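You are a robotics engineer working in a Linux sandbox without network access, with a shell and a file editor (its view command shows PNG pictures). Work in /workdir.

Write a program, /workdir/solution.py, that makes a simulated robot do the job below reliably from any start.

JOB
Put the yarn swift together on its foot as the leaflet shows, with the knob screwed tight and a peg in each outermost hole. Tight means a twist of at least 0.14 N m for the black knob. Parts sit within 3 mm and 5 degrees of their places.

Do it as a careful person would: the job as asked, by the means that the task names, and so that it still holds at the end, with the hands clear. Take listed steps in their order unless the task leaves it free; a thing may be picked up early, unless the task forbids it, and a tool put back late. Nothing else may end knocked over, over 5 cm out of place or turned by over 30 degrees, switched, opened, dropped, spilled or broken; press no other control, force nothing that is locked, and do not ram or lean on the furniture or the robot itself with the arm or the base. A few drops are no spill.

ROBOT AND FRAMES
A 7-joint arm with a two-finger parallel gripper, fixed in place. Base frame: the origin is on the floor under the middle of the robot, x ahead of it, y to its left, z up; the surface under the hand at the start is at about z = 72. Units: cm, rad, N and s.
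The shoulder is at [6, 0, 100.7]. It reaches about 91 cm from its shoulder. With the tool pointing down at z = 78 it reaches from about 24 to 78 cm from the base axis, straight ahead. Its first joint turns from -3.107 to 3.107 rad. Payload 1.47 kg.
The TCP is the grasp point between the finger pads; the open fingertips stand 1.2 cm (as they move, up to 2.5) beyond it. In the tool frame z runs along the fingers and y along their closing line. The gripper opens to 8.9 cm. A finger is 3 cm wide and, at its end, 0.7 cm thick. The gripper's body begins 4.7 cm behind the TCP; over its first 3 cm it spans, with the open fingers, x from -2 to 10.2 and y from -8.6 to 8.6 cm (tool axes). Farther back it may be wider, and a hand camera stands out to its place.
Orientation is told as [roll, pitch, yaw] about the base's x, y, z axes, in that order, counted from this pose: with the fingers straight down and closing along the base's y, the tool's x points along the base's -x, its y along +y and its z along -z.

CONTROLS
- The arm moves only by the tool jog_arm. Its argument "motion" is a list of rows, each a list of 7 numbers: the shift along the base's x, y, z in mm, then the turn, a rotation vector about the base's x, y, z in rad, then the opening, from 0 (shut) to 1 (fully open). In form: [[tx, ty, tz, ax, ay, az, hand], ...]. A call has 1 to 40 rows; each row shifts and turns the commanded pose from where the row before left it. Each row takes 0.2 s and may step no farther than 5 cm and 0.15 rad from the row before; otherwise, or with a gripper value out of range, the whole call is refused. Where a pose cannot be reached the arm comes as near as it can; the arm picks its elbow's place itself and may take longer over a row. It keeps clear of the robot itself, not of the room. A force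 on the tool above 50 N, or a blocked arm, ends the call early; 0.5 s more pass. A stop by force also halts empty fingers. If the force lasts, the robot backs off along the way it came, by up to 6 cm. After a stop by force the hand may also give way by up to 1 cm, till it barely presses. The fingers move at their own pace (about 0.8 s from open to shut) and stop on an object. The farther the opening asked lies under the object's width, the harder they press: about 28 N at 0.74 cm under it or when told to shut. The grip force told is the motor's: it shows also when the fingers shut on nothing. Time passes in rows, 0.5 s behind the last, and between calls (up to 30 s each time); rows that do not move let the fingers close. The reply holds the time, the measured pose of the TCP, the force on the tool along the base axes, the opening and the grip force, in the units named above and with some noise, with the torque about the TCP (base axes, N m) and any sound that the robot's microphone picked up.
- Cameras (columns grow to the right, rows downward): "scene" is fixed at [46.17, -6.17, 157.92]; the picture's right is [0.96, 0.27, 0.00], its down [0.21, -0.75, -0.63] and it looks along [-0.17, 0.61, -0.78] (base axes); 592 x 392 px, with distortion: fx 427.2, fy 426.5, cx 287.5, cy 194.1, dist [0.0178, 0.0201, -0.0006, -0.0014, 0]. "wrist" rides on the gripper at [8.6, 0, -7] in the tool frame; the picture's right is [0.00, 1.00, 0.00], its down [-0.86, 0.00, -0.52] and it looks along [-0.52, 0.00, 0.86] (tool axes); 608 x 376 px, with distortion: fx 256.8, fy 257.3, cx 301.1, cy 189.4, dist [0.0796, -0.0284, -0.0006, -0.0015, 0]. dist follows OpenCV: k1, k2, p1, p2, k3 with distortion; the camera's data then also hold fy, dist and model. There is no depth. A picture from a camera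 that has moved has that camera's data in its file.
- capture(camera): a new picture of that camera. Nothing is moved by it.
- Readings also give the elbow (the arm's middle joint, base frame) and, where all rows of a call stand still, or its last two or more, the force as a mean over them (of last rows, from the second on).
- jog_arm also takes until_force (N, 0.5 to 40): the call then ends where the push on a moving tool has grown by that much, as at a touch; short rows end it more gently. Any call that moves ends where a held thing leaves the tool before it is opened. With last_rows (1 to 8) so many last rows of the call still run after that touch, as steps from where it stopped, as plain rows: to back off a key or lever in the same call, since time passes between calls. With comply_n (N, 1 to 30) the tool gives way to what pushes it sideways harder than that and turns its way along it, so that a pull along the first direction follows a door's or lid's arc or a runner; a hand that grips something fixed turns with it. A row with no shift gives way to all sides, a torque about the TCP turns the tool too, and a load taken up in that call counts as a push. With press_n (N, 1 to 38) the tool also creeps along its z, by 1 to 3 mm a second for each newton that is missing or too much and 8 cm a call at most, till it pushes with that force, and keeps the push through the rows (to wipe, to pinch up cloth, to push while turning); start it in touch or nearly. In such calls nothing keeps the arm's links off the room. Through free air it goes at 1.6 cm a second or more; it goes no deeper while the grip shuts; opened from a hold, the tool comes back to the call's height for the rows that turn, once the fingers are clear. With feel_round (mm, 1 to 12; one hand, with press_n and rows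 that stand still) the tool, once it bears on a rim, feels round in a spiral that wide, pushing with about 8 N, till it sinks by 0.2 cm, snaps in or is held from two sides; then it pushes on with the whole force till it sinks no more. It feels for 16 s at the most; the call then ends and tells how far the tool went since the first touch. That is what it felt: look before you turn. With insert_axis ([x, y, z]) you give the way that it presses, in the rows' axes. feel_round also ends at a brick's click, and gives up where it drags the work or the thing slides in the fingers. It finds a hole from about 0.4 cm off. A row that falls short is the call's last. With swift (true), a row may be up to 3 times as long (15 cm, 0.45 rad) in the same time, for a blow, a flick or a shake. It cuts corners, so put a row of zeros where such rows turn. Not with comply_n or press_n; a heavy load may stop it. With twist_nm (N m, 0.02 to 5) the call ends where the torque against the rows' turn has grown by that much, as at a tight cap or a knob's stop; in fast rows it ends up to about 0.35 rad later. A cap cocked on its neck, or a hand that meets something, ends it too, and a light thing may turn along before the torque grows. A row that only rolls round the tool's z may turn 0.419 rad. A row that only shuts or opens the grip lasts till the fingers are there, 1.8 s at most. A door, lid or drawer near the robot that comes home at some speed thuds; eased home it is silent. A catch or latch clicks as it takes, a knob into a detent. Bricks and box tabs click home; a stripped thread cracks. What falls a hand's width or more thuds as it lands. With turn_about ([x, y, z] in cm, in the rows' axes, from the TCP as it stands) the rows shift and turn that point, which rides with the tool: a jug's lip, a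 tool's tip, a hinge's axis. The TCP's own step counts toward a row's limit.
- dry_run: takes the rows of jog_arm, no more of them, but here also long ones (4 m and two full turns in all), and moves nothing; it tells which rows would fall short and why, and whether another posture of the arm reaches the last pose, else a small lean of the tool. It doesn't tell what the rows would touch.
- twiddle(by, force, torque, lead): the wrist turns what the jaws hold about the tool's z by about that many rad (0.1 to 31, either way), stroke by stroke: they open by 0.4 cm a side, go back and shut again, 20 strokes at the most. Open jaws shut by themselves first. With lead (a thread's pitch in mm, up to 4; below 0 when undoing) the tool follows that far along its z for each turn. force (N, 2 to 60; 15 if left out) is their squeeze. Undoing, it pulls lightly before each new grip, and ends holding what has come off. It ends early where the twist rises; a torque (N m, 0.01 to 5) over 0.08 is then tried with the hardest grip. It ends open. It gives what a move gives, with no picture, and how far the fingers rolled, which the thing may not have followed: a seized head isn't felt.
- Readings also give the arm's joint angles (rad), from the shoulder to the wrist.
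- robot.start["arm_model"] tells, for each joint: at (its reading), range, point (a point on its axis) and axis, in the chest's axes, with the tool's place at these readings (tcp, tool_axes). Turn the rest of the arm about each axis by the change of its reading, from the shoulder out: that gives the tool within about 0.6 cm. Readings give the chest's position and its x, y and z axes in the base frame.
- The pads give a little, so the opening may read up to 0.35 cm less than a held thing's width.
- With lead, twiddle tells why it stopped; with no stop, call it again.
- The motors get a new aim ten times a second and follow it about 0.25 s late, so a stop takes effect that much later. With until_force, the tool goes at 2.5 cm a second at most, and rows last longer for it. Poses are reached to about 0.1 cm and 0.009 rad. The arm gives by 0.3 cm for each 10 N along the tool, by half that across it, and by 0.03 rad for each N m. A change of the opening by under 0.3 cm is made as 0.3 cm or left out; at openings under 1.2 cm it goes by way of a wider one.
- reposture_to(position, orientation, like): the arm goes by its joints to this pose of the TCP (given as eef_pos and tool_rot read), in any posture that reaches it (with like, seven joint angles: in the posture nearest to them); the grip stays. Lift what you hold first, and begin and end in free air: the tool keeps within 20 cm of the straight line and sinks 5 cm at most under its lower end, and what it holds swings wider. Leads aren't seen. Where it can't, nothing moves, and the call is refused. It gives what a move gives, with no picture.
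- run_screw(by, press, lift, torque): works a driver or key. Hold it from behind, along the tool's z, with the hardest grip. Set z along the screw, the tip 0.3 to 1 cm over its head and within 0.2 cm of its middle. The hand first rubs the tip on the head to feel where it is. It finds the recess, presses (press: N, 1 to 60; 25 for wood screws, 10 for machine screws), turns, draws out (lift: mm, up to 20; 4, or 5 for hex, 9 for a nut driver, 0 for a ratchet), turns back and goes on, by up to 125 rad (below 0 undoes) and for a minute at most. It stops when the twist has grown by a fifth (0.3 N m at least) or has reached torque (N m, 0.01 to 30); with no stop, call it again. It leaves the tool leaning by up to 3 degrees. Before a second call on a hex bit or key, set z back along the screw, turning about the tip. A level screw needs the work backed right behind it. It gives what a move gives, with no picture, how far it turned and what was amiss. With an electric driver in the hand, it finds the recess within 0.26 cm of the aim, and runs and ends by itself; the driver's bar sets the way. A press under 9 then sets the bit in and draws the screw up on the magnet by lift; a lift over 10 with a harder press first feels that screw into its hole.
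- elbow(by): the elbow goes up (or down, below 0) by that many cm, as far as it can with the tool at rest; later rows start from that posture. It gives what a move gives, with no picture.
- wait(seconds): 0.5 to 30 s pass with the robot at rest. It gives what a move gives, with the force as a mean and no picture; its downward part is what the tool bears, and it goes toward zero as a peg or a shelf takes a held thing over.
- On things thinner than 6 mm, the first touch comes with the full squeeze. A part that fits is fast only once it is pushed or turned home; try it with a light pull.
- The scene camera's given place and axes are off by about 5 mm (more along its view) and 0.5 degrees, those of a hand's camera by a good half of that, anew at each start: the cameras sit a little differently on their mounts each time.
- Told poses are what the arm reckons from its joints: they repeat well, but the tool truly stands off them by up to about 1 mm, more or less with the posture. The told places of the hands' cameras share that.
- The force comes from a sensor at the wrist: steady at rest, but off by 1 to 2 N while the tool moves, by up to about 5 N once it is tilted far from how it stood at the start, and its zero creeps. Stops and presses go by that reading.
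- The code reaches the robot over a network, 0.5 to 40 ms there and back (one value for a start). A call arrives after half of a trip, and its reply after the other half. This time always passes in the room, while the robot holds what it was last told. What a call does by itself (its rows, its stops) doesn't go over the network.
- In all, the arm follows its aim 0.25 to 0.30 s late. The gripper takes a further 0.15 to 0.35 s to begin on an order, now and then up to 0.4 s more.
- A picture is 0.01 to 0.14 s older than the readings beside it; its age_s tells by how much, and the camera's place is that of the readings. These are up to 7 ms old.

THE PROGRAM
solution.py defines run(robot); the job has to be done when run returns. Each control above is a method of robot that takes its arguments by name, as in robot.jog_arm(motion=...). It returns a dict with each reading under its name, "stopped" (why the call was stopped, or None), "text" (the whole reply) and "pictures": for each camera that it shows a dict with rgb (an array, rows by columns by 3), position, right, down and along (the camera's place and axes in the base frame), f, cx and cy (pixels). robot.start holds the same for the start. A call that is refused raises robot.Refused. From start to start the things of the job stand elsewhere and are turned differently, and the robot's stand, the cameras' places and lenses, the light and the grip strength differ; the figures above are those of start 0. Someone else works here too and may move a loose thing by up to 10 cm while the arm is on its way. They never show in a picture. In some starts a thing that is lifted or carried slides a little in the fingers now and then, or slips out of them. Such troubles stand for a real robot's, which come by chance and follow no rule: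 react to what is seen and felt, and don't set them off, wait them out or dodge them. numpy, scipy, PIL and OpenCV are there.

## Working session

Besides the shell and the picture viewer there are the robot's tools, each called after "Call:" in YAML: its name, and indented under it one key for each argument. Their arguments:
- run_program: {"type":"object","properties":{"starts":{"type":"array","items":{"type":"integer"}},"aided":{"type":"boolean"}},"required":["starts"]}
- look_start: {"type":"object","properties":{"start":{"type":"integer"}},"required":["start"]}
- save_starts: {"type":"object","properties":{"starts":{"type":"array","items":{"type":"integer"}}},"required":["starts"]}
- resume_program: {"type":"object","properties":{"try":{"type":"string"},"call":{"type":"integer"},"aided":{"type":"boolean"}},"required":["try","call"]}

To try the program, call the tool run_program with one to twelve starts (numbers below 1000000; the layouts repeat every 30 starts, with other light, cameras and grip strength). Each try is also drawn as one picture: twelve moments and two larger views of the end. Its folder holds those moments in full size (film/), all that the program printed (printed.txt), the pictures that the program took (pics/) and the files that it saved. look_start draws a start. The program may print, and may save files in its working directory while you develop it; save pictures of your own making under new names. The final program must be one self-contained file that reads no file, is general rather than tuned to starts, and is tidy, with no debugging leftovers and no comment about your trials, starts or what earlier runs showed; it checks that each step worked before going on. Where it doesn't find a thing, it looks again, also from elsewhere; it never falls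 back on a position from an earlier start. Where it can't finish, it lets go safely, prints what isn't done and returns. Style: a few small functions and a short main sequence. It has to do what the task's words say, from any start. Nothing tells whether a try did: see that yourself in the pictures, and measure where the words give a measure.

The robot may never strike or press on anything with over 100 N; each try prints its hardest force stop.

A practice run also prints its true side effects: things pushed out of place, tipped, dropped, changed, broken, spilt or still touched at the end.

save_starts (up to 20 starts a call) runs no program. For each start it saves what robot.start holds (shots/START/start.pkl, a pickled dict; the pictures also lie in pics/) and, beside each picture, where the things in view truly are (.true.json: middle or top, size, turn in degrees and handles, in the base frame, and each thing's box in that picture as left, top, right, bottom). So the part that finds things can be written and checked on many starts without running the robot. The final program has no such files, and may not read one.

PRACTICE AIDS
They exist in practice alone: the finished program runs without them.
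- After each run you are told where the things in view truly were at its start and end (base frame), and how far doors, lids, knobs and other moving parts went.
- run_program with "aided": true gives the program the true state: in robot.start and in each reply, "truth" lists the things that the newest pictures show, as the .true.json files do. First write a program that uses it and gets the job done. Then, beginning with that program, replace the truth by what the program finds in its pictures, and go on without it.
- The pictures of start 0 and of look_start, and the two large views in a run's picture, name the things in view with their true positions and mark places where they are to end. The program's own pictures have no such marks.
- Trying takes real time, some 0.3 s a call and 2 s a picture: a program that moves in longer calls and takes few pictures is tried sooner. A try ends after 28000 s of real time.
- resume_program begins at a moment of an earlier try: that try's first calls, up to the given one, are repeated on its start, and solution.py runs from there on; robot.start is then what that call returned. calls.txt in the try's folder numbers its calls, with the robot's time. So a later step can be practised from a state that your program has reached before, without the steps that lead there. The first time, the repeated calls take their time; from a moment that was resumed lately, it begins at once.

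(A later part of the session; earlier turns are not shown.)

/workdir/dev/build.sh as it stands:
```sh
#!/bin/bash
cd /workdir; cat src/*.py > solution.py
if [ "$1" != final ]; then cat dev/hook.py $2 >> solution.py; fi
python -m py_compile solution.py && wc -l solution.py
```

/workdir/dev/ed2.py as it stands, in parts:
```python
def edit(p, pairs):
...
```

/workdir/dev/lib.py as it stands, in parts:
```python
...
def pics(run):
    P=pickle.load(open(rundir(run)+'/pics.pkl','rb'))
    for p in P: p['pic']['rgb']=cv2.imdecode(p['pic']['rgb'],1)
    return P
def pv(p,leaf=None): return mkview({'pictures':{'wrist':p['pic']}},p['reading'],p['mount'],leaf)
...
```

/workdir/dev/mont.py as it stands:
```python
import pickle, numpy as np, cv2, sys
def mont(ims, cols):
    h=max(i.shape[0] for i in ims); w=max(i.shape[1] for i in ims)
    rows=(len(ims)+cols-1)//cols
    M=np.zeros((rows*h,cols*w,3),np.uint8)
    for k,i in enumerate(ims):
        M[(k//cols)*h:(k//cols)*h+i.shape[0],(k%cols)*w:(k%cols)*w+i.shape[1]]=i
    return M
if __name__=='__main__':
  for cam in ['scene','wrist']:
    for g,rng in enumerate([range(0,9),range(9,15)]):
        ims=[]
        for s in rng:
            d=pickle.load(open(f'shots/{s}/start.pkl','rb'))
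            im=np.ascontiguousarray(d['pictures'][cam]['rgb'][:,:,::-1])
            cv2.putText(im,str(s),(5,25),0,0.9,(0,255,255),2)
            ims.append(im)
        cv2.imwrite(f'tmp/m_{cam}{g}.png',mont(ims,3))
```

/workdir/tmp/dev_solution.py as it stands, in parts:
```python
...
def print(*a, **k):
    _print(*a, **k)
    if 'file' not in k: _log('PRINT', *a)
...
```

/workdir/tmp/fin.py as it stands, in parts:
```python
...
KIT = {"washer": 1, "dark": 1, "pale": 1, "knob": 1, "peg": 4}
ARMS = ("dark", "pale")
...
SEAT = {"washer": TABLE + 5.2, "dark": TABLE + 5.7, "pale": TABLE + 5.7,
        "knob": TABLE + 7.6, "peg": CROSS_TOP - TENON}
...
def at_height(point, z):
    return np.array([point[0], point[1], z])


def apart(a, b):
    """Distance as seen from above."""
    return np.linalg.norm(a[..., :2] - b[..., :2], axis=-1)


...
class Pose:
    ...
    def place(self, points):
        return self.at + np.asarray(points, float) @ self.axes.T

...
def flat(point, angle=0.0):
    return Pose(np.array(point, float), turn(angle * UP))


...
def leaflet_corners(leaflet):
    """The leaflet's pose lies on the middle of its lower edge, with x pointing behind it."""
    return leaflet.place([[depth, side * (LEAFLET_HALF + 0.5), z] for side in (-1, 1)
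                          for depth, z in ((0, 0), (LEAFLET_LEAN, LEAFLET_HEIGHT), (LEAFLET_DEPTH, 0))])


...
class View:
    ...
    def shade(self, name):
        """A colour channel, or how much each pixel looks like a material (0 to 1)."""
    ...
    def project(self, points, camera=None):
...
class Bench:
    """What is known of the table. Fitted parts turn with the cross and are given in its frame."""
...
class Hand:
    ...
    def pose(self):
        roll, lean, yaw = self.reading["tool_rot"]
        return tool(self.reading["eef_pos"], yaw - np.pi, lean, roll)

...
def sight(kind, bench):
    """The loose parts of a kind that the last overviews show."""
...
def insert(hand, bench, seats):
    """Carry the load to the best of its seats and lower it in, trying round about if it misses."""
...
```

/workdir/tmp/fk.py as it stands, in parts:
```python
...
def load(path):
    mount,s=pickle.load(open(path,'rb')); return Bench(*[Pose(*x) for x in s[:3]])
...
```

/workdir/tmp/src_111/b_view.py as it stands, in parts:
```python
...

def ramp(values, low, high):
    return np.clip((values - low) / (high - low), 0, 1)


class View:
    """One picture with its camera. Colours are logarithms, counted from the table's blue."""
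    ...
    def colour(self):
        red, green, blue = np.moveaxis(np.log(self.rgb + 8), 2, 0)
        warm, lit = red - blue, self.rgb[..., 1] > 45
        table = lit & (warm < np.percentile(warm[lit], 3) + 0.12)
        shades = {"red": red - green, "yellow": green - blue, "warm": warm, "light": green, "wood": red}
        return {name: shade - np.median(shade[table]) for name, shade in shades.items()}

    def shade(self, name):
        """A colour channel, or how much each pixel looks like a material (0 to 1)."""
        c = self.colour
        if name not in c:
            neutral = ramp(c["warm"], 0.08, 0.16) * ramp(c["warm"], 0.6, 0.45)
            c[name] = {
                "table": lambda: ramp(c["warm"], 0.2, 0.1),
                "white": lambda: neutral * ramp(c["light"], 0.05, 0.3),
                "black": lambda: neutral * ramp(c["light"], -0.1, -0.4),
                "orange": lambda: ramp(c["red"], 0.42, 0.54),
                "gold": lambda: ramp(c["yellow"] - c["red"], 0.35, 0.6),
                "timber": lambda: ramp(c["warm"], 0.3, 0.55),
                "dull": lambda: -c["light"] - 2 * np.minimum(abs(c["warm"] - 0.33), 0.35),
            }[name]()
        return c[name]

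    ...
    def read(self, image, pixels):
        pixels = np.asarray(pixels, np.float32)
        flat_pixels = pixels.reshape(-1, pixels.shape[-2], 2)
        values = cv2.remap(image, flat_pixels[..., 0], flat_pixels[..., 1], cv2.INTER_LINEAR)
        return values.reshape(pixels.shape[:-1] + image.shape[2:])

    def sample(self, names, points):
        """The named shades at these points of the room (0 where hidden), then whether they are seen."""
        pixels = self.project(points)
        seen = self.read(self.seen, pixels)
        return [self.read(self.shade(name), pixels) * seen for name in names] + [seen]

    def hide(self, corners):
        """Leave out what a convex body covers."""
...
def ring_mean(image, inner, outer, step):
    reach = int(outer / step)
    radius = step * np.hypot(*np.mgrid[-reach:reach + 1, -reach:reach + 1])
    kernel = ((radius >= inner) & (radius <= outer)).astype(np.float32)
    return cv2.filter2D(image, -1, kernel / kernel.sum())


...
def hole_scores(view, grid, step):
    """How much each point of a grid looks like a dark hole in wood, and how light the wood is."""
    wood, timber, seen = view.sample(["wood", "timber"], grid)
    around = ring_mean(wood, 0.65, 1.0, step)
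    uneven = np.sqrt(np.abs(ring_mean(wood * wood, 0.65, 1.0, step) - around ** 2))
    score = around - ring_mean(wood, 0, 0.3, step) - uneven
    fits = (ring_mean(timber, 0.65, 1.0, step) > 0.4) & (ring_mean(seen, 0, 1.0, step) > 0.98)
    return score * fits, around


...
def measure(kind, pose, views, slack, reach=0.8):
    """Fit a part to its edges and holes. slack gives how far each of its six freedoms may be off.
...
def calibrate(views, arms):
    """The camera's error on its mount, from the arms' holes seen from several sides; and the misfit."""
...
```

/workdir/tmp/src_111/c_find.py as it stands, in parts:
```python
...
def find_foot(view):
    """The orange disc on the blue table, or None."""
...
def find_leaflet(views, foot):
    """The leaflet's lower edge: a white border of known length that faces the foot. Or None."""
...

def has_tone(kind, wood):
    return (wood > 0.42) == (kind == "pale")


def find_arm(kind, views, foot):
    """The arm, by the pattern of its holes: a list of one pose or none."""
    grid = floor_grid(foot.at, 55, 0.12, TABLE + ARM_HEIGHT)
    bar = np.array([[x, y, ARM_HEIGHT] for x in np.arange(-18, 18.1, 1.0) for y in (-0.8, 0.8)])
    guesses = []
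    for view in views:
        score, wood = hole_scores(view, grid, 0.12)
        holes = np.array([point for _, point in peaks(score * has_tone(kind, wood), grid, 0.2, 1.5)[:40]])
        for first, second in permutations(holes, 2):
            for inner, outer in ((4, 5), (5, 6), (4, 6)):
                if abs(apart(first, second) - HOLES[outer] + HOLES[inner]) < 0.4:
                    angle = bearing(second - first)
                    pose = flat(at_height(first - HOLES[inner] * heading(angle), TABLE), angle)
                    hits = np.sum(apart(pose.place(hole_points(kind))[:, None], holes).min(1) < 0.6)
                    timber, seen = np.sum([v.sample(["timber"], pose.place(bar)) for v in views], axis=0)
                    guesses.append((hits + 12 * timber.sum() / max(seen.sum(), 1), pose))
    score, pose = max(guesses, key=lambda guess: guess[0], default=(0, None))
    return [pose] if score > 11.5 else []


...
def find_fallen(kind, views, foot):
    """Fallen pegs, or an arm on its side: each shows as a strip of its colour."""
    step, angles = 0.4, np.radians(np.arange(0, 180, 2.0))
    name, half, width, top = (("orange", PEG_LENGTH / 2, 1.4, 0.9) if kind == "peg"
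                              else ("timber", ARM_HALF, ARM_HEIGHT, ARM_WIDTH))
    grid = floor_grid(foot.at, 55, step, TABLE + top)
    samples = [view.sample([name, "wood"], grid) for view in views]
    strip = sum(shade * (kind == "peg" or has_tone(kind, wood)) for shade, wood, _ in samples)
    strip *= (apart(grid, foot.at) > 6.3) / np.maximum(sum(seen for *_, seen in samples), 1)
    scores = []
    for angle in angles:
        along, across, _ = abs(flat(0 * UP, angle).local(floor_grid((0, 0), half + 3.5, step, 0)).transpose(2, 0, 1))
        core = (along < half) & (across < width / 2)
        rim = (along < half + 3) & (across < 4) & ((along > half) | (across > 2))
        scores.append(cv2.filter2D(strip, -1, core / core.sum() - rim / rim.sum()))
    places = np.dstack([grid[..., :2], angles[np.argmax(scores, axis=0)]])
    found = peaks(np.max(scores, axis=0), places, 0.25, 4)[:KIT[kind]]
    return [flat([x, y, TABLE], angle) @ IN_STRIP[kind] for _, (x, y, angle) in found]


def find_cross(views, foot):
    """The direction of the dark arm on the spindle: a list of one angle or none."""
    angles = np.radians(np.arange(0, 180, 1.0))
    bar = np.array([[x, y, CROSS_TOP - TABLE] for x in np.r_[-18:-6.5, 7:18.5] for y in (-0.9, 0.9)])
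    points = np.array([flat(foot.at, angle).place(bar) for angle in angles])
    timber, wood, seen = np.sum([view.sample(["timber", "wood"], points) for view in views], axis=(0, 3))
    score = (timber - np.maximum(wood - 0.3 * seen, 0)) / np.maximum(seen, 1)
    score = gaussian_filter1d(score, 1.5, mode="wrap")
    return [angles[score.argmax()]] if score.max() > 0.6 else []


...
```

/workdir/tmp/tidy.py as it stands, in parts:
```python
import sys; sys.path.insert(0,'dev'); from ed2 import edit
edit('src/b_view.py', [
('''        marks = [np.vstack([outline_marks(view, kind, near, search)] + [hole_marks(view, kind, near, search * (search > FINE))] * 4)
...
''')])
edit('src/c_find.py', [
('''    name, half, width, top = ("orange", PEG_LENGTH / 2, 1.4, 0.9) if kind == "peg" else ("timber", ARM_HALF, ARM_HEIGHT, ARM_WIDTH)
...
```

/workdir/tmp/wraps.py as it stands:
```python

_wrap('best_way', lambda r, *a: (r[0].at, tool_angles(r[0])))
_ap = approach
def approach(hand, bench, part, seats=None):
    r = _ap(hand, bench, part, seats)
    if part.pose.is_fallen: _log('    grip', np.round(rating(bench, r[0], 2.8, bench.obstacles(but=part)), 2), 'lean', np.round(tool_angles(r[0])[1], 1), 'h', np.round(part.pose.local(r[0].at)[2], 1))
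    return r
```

```bash
cd /workdir && python - <<'E'
import sys; sys.path.insert(0,'dev'); from ed2 import edit
edit('src/b_view.py', [
("""            neutral = ramp(c["warm"], 0.08, 0.16) * ramp(c["warm"], 0.6, 0.45)
""","""            neutral = ramp(c["warm"], 0.08, 0.16) * ramp(c["warm"], 0.6, 0.45)
            bleached = ramp(self.rgb[..., 0], 240, 252)  # in strong light, pale wood loses its colour
"""),
("""                "timber": lambda: ramp(c["warm"], 0.3, 0.55),
""","""                "timber": lambda: np.maximum(ramp(c["warm"], 0.3, 0.55), bleached),
                "tone": lambda: c["wood"] + bleached * np.maximum(0.75 - c["wood"], 0),
"""),
("""    wood, timber, seen = view.sample(["wood", "timber"], grid)
""","""    wood, timber, tone, seen = view.sample(["wood", "timber", "tone"], grid)
"""),
("    return score * fits, around\n","    return score * fits, ring_mean(tone, 0.65, 1.0, step)\n"),
])
edit('src/c_find.py', [
("""def has_tone(kind, wood):
    return (wood > 0.42) == (kind == "pale")""","""def has_tone(kind, tone):
    return (tone > 0.42) == (kind == "pale")"""),
("        score, wood = hole_scores(view, grid, 0.12)\n","        score, tone = hole_scores(view, grid, 0.12)\n"),
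("score * has_tone(kind, wood), grid","score * has_tone(kind, tone), grid"),
("""view.sample([name, "wood"], grid)""","""view.sample([name, "tone"], grid)"""),
("has_tone(kind, wood)) for shade, wood, _ in samples","has_tone(kind, tone)) for shade, tone, _ in samples"),
("""    timber, wood, seen = np.sum([view.sample(["timber", "wood"], points)""","""    timber, tone, seen = np.sum([view.sample(["timber", "tone"], points)"""),
("np.maximum(wood - 0.3 * seen, 0)","np.maximum(tone - 0.3 * seen, 0)"),
])
E
cat > tmp/first.py <<'E'
"""replay get_bearings + first survey: first.py GAIN[,r,g,b] starts..."""
import sys,os; os.environ['OMP_NUM_THREADS']=os.environ['OPENBLAS_NUM_THREADS']='1'
sys.path.insert(0,'dev')
from lib import *
from multiprocessing import Pool
cv2.setNumThreads(1)
ds={d.split('start')[1]:d for d in sorted(glob.glob('runs/*')) if os.path.exists(d+'/pics.pkl') and os.path.exists(d+'/log.txt') and int(d[5:8])>=40 and 'calibrate' in open(d+'/log.txt').read()}
NAME={'washer':'brass washer','knob':'black knob','dark':'dark swift arm','pale':'pale swift arm','peg':'swift peg'}
def one(a):
    s,gain=a; P=pickle.load(open(ds[s]+'/pics.pkl','rb'))[:9]
    if not P[0]['truth'] or np.any(P[5]['mount']) or not np.any(P[6]['mount']): return None
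    for p in P: p['pic']['rgb']=np.clip(cv2.imdecode(p['pic']['rgb'],1)*gain,0,255)
    T=[t for p in P[6:] for t in p['truth'] if 'centre' in t]
    import re; f=flat(np.array(re.findall(r'measure foot \[(.*?)\]',open(ds[s]+'/log.txt').read())[0].split(),float)+[.6,-.5,0])
    views=[pv(p) for p in P[:3]]; out=[]
    g=find_foot(views[1]); foot=measure('foot',g or f,views,[1,1,0,0,0,0],1.2)[0]
    if g is None or apart(g.at,f.at)>3: out.append('FOOT?')
    leaf=find_leaflet(views,foot)
    if leaf is None: return s,gain,'NO LEAFLET'
    for v in views: v.hide(leaflet_corners(leaf))
    arms={k:p for k in ARMS for p in find_arm(k,views,foot)}
    if not arms: return s,gain,'NO ARMS'
    if len(arms)<2: out.append(f'only {list(arms)}')
    views+=[pv(p) for p in P[3:6]]; mount,mis=calibrate(views,arms); foot,share=measure('foot',foot,views,[1,1,0,0,0,0],1.0)
    if mis>.4 or share<.6 or abs(mount-P[6]['mount'])[:3].max()>.08: out.append(f'CAL {mis:.2f} foot {share:.2f} {(mount-P[6]["mount"])[:3]}')
    b=Bench(foot,flat(at_height(foot.at,SEAT['dark'])),leaf); b.views=[pv(dict(p,mount=mount)) for p in P[6:]]
    l2=find_leaflet(b.views,foot) or leaf
    if apart(l2.at,leaf.at)>2.5: out.append(f'LEAF {apart(l2.at,leaf.at):.1f}')
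    for v in b.views: v.hide(leaflet_corners(l2))
    for k in KIT:
        r=sight(k,b); e=[min([apart(p.pose.at,np.array(t['centre'])) for t in T if t['name']==NAME[k]],default=9)+5*p.astray for p in r]
        if len(r)<KIT[k] or max(e)>.35: out.append(f'{k} {np.round(e,1)}')
    return s,gain,'; '.join(out)
gains=[np.array(g.split(','),float) for g in sys.argv[1].split('/')]
S=sys.argv[2:] or list(ds); n=0
for r in Pool(2).imap(one,[(s,g) for g in gains for s in S]):
    n+=r is not None
    if r and r[2]: print(*r,flush=True)
print('checked',n)
E
time python tmp/first.py 1/1.15/1.3 310 131 275 41 75 304 301 120
```

```text
310 [1.15] NO LEAFLET
310 [1.3] NO LEAFLET
131 [1.3] NO LEAFLET
275 [1.3] NO LEAFLET
checked 24
real	1m8.824s
user	2m10.352s
sys	0m3.678s
```

```bash
cd /workdir && python - <<'E'
import sys; sys.path.insert(0,'dev'); from ed2 import edit
edit('src/b_view.py', [
("""            neutral = ramp(c["warm"], 0.08, 0.16) * ramp(c["warm"], 0.6, 0.45)
            bleached = ramp(self.rgb[..., 0], 240, 252)  # in strong light, pale wood loses its colour
""","""            bleached = ramp(self.rgb[..., 0], 240, 252)  # in strong light, paper and pale wood lose their colour
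            neutral = np.maximum(ramp(c["warm"], 0.08, 0.16), bleached) * ramp(c["warm"], 0.6, 0.45)
"""),
])
E
time python tmp/first.py 1/1.15/1.3 310 131 275 41 75 304 301 120; time python tmp/first.py 0.8/0.65 114 186 339 279 159 224 72 303
```

```text
275 [1.15] LEAF 29.4
275 [1.3] LEAF 25.2
checked 24
checked 16
real	1m26.301s
user	2m42.794s
sys	0m5.364s

real	0m55.852s
user	1m43.964s
sys	0m3.364s
```

Call:
save_starts:
  starts: [310,131,186,339,340,341,342,343,344,345,346,347,348,349,350,351,352,353,354,360]

```text
shots/310: start.pkl, pics/000_scene.true.json, pics/000_wrist.true.json
shots/131: start.pkl, pics/000_scene.true.json, pics/000_wrist.true.json
shots/186: start.pkl, pics/000_scene.true.json, pics/000_wrist.true.json
shots/339: start.pkl, pics/000_scene.true.json, pics/000_wrist.true.json
shots/340: start.pkl, pics/000_scene.true.json, pics/000_wrist.true.json
shots/341: start.pkl, pics/000_scene.true.json, pics/000_wrist.true.json
shots/342: start.pkl, pics/000_scene.true.json, pics/000_wrist.true.json
shots/343: start.pkl, pics/000_scene.true.json, pics/000_wrist.true.json
shots/344: start.pkl, pics/000_scene.true.json, pics/000_wrist.true.json
shots/345: start.pkl, pics/000_scene.true.json, pics/000_wrist.true.json
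shots/346: start.pkl, pics/000_scene.true.json, pics/000_wrist.true.json
shots/347: start.pkl, pics/000_scene.true.json, pics/000_wrist.true.json
shots/348: start.pkl, pics/000_scene.true.json, pics/000_wrist.true.json
shots/349: start.pkl, pics/000_scene.true.json, pics/000_wrist.true.json
shots/350: start.pkl, pics/000_scene.true.json, pics/000_wrist.true.json
shots/351: start.pkl, pics/000_scene.true.json, pics/000_wrist.true.json
shots/352: start.pkl, pics/000_scene.true.json, pics/000_wrist.true.json
shots/353: start.pkl, pics/000_scene.true.json, pics/000_wrist.true.json
shots/354: start.pkl, pics/000_scene.true.json, pics/000_wrist.true.json
shots/360: start.pkl, pics/000_scene.true.json, pics/000_wrist.true.json
```

```bash
cd /workdir && cat > tmp/lf.py <<'E'
import sys; sys.path.insert(0,'dev')
from lib import *
import re
d=sorted(glob.glob('runs/*_start275'))[-1]
P=pickle.load(open(d+'/pics.pkl','rb'))[:9]
for p in P: p['pic']['rgb']=np.clip(cv2.imdecode(p['pic']['rgb'],1)*1.15,0,255).astype(np.uint8)
foot=flat(np.array(re.findall(r'measure foot \[(.*?)\]',open(d+'/log.txt').read())[0].split(),float))
ims=[]
for k in (0,6):
    views=[pv(p) for p in P[k:k+3]]; L=find_leaflet(views,foot); print(L.at,np.degrees(L.angle))
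    for v,p in zip(views,P[k:k+3]):
        im=np.ascontiguousarray(p['pic']['rgb'][...,::-1]); w=v.shade('white')
        for q in v.project(L.place([[0,y,0] for y in np.linspace(-21,21,22)])): cv2.circle(im,tuple(int(x) for x in q),2,(0,0,255),-1)
        ims.append(cv2.resize(np.vstack([im,np.dstack([w*255]*3).astype(np.uint8)]),None,fx=.66,fy=.66))
cv2.imwrite('tmp/lf.png',np.vstack([np.hstack(ims[:3]),np.hstack(ims[3:])]))
E
python tmp/lf.py; python - <<'E'
import pickle,numpy as np
for s in [310,131,186,339,340,341,342,343,344,345,346,347,348,349,350,351,352,353,354,360]:
    d=pickle.load(open(f'/workdir/shots/{s}/start.pkl','rb')); w=np.asarray(d['pictures']['wrist']['rgb']).astype(float); c=np.asarray(d['pictures']['scene']['rgb']).astype(float)
    print(s,np.round(w.mean((0,1))),round((w[...,0]>250).mean(),3),np.round(c.mean((0,1))),round((c[...,0]>250).mean(),3))
E
```

```text
[61.46 57.05 72.  ] 44.76287267909574
[87.09 68.91 72.  ] 79.26287267909575
310 [141. 128. 114.] 0.075 [143. 129. 112.] 0.008
131 [134. 119.  98.] 0.0 [144. 133. 115.] 0.012
186 [84. 80. 73.] 0.0 [125. 114. 104.] 0.0
339 [97. 88. 79.] 0.0 [129. 123. 111.] 0.001
340 [132. 119. 103.] 0.076 [164. 153. 135.] 0.057
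341 [115. 105.  92.] 0.079 [164. 157. 139.] 0.122
342 [136. 121. 106.] 0.033 [195. 188. 182.] 0.449
343 [111. 102.  91.] 0.0 [132. 125. 108.] 0.0
344 [115. 104.  93.] 0.001 [132. 119. 107.] 0.0
345 [101.  91.  79.] 0.001 [128. 107.  89.] 0.085
346 [127. 118. 107.] 0.001 [126. 115. 102.] 0.0
347 [130. 116. 106.] 0.017 [149. 138. 126.] 0.057
348 [105.  86.  72.] 0.0 [115. 100.  87.] 0.0
349 [140. 128. 116.] 0.178 [138. 124. 110.] 0.085
350 [123. 117. 114.] 0.003 [139. 134. 125.] 0.001
351 [150. 142. 123.] 0.076 [143. 140. 127.] 0.012
352 [116. 110. 103.] 0.0 [118. 122. 116.] 0.0
353 [140. 121. 104.] 0.035 [133. 117. 101.] 0.056
354 [113. 107.  97.] 0.0 [123. 116. 105.] 0.0
360 [106.  97.  81.] 0.0 [143. 132. 110.] 0.001
```

View /workdir/tmp/lf.png

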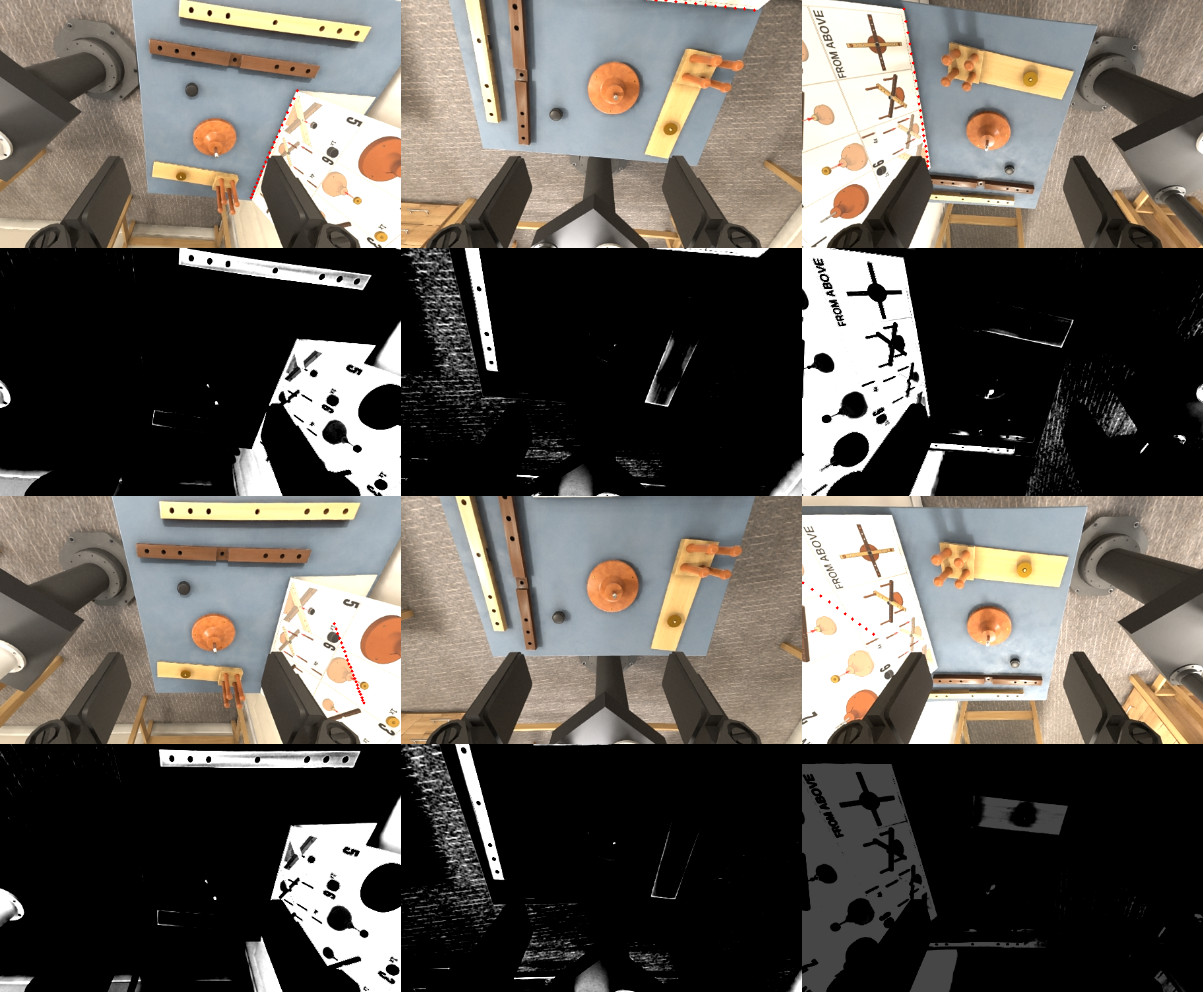

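```bash
cd /workdir && python - <<'E'
import sys; sys.path.insert(0,'dev'); from ed2 import edit
edit('src/b_view.py', [
("        warm, lit = red - blue, self.rgb[..., 1] > 45\n","        warm, lit = red - blue, (self.rgb[..., 1] > 45) & (self.rgb[..., 0] < BLEACHED)\n"),
("""ramp(self.rgb[..., 0], 240, 252)  # in strong light, paper and pale wood lose their colour""","""ramp(self.rgb[..., 0], BLEACHED, BLEACHED + 12)"""),
("def ramp(values","BLEACHED = 240  # a red level from which, in strong light, paper and pale wood lose their colour\n\n\ndef ramp(values"),
])
E
sed -n 1,50p src/b_view.py | grep -n -B2 -A3 BLEACHED | head -40; time python tmp/first.py 1/1.15/1.3 310 131 275 41 75 304 301 120
cat > tmp/ff.py <<'E'
import sys; sys.path.insert(0,'dev')
from lib import *
import json
for d in sorted(glob.glob('shots/*'),key=lambda d:int(d[6:])):
    s=pickle.load(open(d+'/start.pkl','rb')); f=find_foot(View(s['pictures']['scene'])); w=np.asarray(s['pictures']['wrist']['rgb']); c=np.asarray(s['pictures']['scene']['rgb'])
    if int(d[6:])>=int(sys.argv[1]): print(d[6:],None if f is None else f.at[:2],end='; ')
E
python tmp/ff.py 100
```

```text
1-# ------------------------------------------------------------------ pictures
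2-
3:BLEACHED = 240  # a red level from which, in strong light, paper and pale wood lose their colour
4-
5-
6-def ramp(values, low, high):
--
24-    def colour(self):
25-        red, green, blue = np.moveaxis(np.log(self.rgb + 8), 2, 0)
26:        warm, lit = red - blue, (self.rgb[..., 1] > 45) & (self.rgb[..., 0] < BLEACHED)
27-        table = lit & (warm < np.percentile(warm[lit], 3) + 0.12)
28-        shades = {"red": red - green, "yellow": green - blue, "warm": warm, "light": green, "wood": red}
29-        return {name: shade - np.median(shade[table]) for name, shade in shades.items()}
--
33-        c = self.colour
34-        if name not in c:
35:            bleached = ramp(self.rgb[..., 0], BLEACHED, BLEACHED + 12)
36-            neutral = np.maximum(ramp(c["warm"], 0.08, 0.16), bleached) * ramp(c["warm"], 0.6, 0.45)
37-            c[name] = {
38-                "table": lambda: ramp(c["warm"], 0.2, 0.1),
checked 24
131 [33.5 44. ]; 186 [38.  40.5]; 310 [49. 37.]; 339 [31.  39.5]; 340 [48.  36.5]; 341 [34.5 44. ]; 342 [37.5 47.5]; 343 [38.5 34. ]; 344 [48.5 36.5]; 345 [33. 36.]; 346 [34.5 43.5]; 347 [37. 42.]; 348 [37.  40.5]; 349 [46.  33.5]; 350 [46.5 39.5]; 351 [28. 44.]; 352 [49.5 36. ]; 353 [38. 40.]; 354 [48. 37.]; 360 [31.5 47.5]; 
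real	1m19.467s
user	2m31.844s
sys	0m4.877s
```

```bash
cd /workdir; (python tmp/first.py 1 > tmp/first_all.txt 2>&1 &) ; echo started
```

```text
started
```

Call:
save_starts:
  starts: [361,362,363,364,365,366,367,368,369,370,371,372,373,374,375,376,377,378,379,380]

```text
shots/361: start.pkl, pics/000_scene.true.json, pics/000_wrist.true.json
shots/362: start.pkl, pics/000_scene.true.json, pics/000_wrist.true.json
shots/363: start.pkl, pics/000_scene.true.json, pics/000_wrist.true.json
shots/364: start.pkl, pics/000_scene.true.json, pics/000_wrist.true.json
shots/365: start.pkl, pics/000_scene.true.json, pics/000_wrist.true.json
shots/366: start.pkl, pics/000_scene.true.json, pics/000_wrist.true.json
shots/367: start.pkl, pics/000_scene.true.json, pics/000_wrist.true.json
shots/368: start.pkl, pics/000_scene.true.json, pics/000_wrist.true.json
shots/369: start.pkl, pics/000_scene.true.json, pics/000_wrist.true.json
shots/370: start.pkl, pics/000_scene.true.json, pics/000_wrist.true.json
shots/371: start.pkl, pics/000_scene.true.json, pics/000_wrist.true.json
shots/372: start.pkl, pics/000_scene.true.json, pics/000_wrist.true.json
shots/373: start.pkl, pics/000_scene.true.json, pics/000_wrist.true.json
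shots/374: start.pkl, pics/000_scene.true.json, pics/000_wrist.true.json
shots/375: start.pkl, pics/000_scene.true.json, pics/000_wrist.true.json
shots/376: start.pkl, pics/000_scene.true.json, pics/000_wrist.true.json
shots/377: start.pkl, pics/000_scene.true.json, pics/000_wrist.true.json
shots/378: start.pkl, pics/000_scene.true.json, pics/000_wrist.true.json
shots/379: start.pkl, pics/000_scene.true.json, pics/000_wrist.true.json
shots/380: start.pkl, pics/000_scene.true.json, pics/000_wrist.true.json
```

Call:
save_starts:
  starts: [381,382,383,384,390,391,392,393,394,395,396,397,398,399,400,401,402,403,404,405]

```text
shots/381: start.pkl, pics/000_scene.true.json, pics/000_wrist.true.json
shots/382: start.pkl, pics/000_scene.true.json, pics/000_wrist.true.json
shots/383: start.pkl, pics/000_scene.true.json, pics/000_wrist.true.json
shots/384: start.pkl, pics/000_scene.true.json, pics/000_wrist.true.json
shots/390: start.pkl, pics/000_scene.true.json, pics/000_wrist.true.json
shots/391: start.pkl, pics/000_scene.true.json, pics/000_wrist.true.json
shots/392: start.pkl, pics/000_scene.true.json, pics/000_wrist.true.json
shots/393: start.pkl, pics/000_scene.true.json, pics/000_wrist.true.json
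shots/394: start.pkl, pics/000_scene.true.json, pics/000_wrist.true.json
shots/395: start.pkl, pics/000_scene.true.json, pics/000_wrist.true.json
shots/396: start.pkl, pics/000_scene.true.json, pics/000_wrist.true.json
shots/397: start.pkl, pics/000_scene.true.json, pics/000_wrist.true.json
shots/398: start.pkl, pics/000_scene.true.json, pics/000_wrist.true.json
shots/399: start.pkl, pics/000_scene.true.json, pics/000_wrist.true.json
shots/400: start.pkl, pics/000_scene.true.json, pics/000_wrist.true.json
shots/401: start.pkl, pics/000_scene.true.json, pics/000_wrist.true.json
shots/402: start.pkl, pics/000_scene.true.json, pics/000_wrist.true.json
shots/403: start.pkl, pics/000_scene.true.json, pics/000_wrist.true.json
shots/404: start.pkl, pics/000_scene.true.json, pics/000_wrist.true.json
shots/405: start.pkl, pics/000_scene.true.json, pics/000_wrist.true.json
```

Call:
save_starts:
  starts: [406,407,408,409,410,411,412,413,414,420,421,422,423,424,425,426,427,428,429,430]

```text
shots/406: start.pkl, pics/000_scene.true.json, pics/000_wrist.true.json
shots/407: start.pkl, pics/000_scene.true.json, pics/000_wrist.true.json
shots/408: start.pkl, pics/000_scene.true.json, pics/000_wrist.true.json
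shots/409: start.pkl, pics/000_scene.true.json, pics/000_wrist.true.json
shots/410: start.pkl, pics/000_scene.true.json, pics/000_wrist.true.json
shots/411: start.pkl, pics/000_scene.true.json, pics/000_wrist.true.json
shots/412: start.pkl, pics/000_scene.true.json, pics/000_wrist.true.json
shots/413: start.pkl, pics/000_scene.true.json, pics/000_wrist.true.json
shots/414: start.pkl, pics/000_scene.true.json, pics/000_wrist.true.json
shots/420: start.pkl, pics/000_scene.true.json, pics/000_wrist.true.json
shots/421: start.pkl, pics/000_scene.true.json, pics/000_wrist.true.json
shots/422: start.pkl, pics/000_scene.true.json, pics/000_wrist.true.json
shots/423: start.pkl, pics/000_scene.true.json, pics/000_wrist.true.json
shots/424: start.pkl, pics/000_scene.true.json, pics/000_wrist.true.json
shots/425: start.pkl, pics/000_scene.true.json, pics/000_wrist.true.json
shots/426: start.pkl, pics/000_scene.true.json, pics/000_wrist.true.json
shots/427: start.pkl, pics/000_scene.true.json, pics/000_wrist.true.json
shots/428: start.pkl, pics/000_scene.true.json, pics/000_wrist.true.json
shots/429: start.pkl, pics/000_scene.true.json, pics/000_wrist.true.json
shots/430: start.pkl, pics/000_scene.true.json, pics/000_wrist.true.json
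```

Call:
save_starts:
  starts: [431,432,433,434,435,436,437,438,439,440,441,442,443,444,450,451,452,453,454,455]

```text
shots/431: start.pkl, pics/000_scene.true.json, pics/000_wrist.true.json
shots/432: start.pkl, pics/000_scene.true.json, pics/000_wrist.true.json
shots/433: start.pkl, pics/000_scene.true.json, pics/000_wrist.true.json
shots/434: start.pkl, pics/000_scene.true.json, pics/000_wrist.true.json
shots/435: start.pkl, pics/000_scene.true.json, pics/000_wrist.true.json
shots/436: start.pkl, pics/000_scene.true.json, pics/000_wrist.true.json
shots/437: start.pkl, pics/000_scene.true.json, pics/000_wrist.true.json
shots/438: start.pkl, pics/000_scene.true.json, pics/000_wrist.true.json
shots/439: start.pkl, pics/000_scene.true.json, pics/000_wrist.true.json
shots/440: start.pkl, pics/000_scene.true.json, pics/000_wrist.true.json
shots/441: start.pkl, pics/000_scene.true.json, pics/000_wrist.true.json
shots/442: start.pkl, pics/000_scene.true.json, pics/000_wrist.true.json
shots/443: start.pkl, pics/000_scene.true.json, pics/000_wrist.true.json
shots/444: start.pkl, pics/000_scene.true.json, pics/000_wrist.true.json
shots/450: start.pkl, pics/000_scene.true.json, pics/000_wrist.true.json
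shots/451: start.pkl, pics/000_scene.true.json, pics/000_wrist.true.json
shots/452: start.pkl, pics/000_scene.true.json, pics/000_wrist.true.json
shots/453: start.pkl, pics/000_scene.true.json, pics/000_wrist.true.json
shots/454: start.pkl, pics/000_scene.true.json, pics/000_wrist.true.json
shots/455: start.pkl, pics/000_scene.true.json, pics/000_wrist.true.json
```

```bash
cd /workdir && cat > tmp/ext.py <<'E'
import sys; sys.path.insert(0,'dev')
from lib import *
R=[]
for d in sorted(glob.glob('shots/*'),key=lambda d:int(d[6:])):
    n=int(d[6:])
    if n<100: continue
    s=pickle.load(open(d+'/start.pkl','rb')); f=find_foot(View(s['pictures']['scene'])); w=np.asarray(s['pictures']['wrist']['rgb']).astype(np.float32)
    v=View(s['pictures']['wrist']); t=np.median(v.rgb[(v.shade('table')>.9)&(v.rgb[...,1]>45)],0); g=w.mean(2)
    hp=g-cv2.GaussianBlur(g,(0,0),1); noise=np.median(abs(hp))/g.mean()*100
    sharp=np.percentile(abs(hp),99.5)/np.percentile(abs(g-cv2.GaussianBlur(g,(0,0),3)),99.5)
    R.append([n,g.mean(),t[1],np.log(t[2]/t[0]),np.log(w[...,0].mean()/w[...,2].mean()),np.log(w[...,1].mean()**2/w[...,2].mean()/w[...,0].mean()),noise,sharp,f is None])
R=np.array(R)
for k,name in enumerate('mean tableG tableblue warmcast greencast noise sharp'.split(),1):
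    o=np.argsort(R[:,k]); print(name,'med %.2f'%np.median(R[:,k]),'low',[f'{int(R[i,0])}:{R[i,k]:.2f}' for i in o[:4]],'high',[f'{int(R[i,0])}:{R[i,k]:.2f}' for i in o[-5:]])
print('no foot',R[R[:,-1]>0,0]); print(R[R[:,0]==310])
E
python tmp/ext.py; cat tmp/first_all.txt
```

```text
mean med 108.07 low ['186:78.95', '380:83.96', '381:85.60', '390:87.02'] high ['405:133.48', '368:133.67', '374:135.59', '351:138.12', '409:141.24']
tableG med 100.96 low ['381:67.00', '186:69.96', '397:74.86', '348:76.87'] high ['391:140.62', '442:141.31', '452:146.05', '405:149.03', '310:151.60']
tableblue med 0.15 low ['348:-0.00', '353:0.01', '383:0.02', '365:0.03'] high ['374:0.29', '379:0.29', '407:0.30', '371:0.33', '420:0.36']
warmcast med 0.19 low ['420:-0.03', '407:0.02', '374:0.05', '451:0.06'] high ['406:0.32', '131:0.32', '370:0.33', '392:0.33', '348:0.38']
greencast med 0.03 low ['420:-0.04', '451:-0.03', '444:-0.03', '382:-0.03'] high ['360:0.08', '131:0.08', '407:0.08', '351:0.08', '369:0.09']
noise med 0.93 low ['394:0.45', '349:0.54', '443:0.61', '347:0.61'] high ['428:1.56', '392:1.57', '370:1.58', '406:1.67', '345:1.73']
sharp med 0.41 low ['400:0.29', '423:0.30', '396:0.31', '395:0.31'] high ['349:0.56', '406:0.56', '453:0.56', '376:0.57', '454:0.59']
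no foot []
[[310.   127.31 151.6    0.1    0.21   0.02   1.03   0.48   0.  ]]
213 [1.] LEAF 6.5
```

```bash
cd /workdir && dev/build.sh dev tmp/wraps.py; mkdir -p tmp/src_114 && cp src/*.py tmp/src_114/
```

```text
1652 solution.py
```

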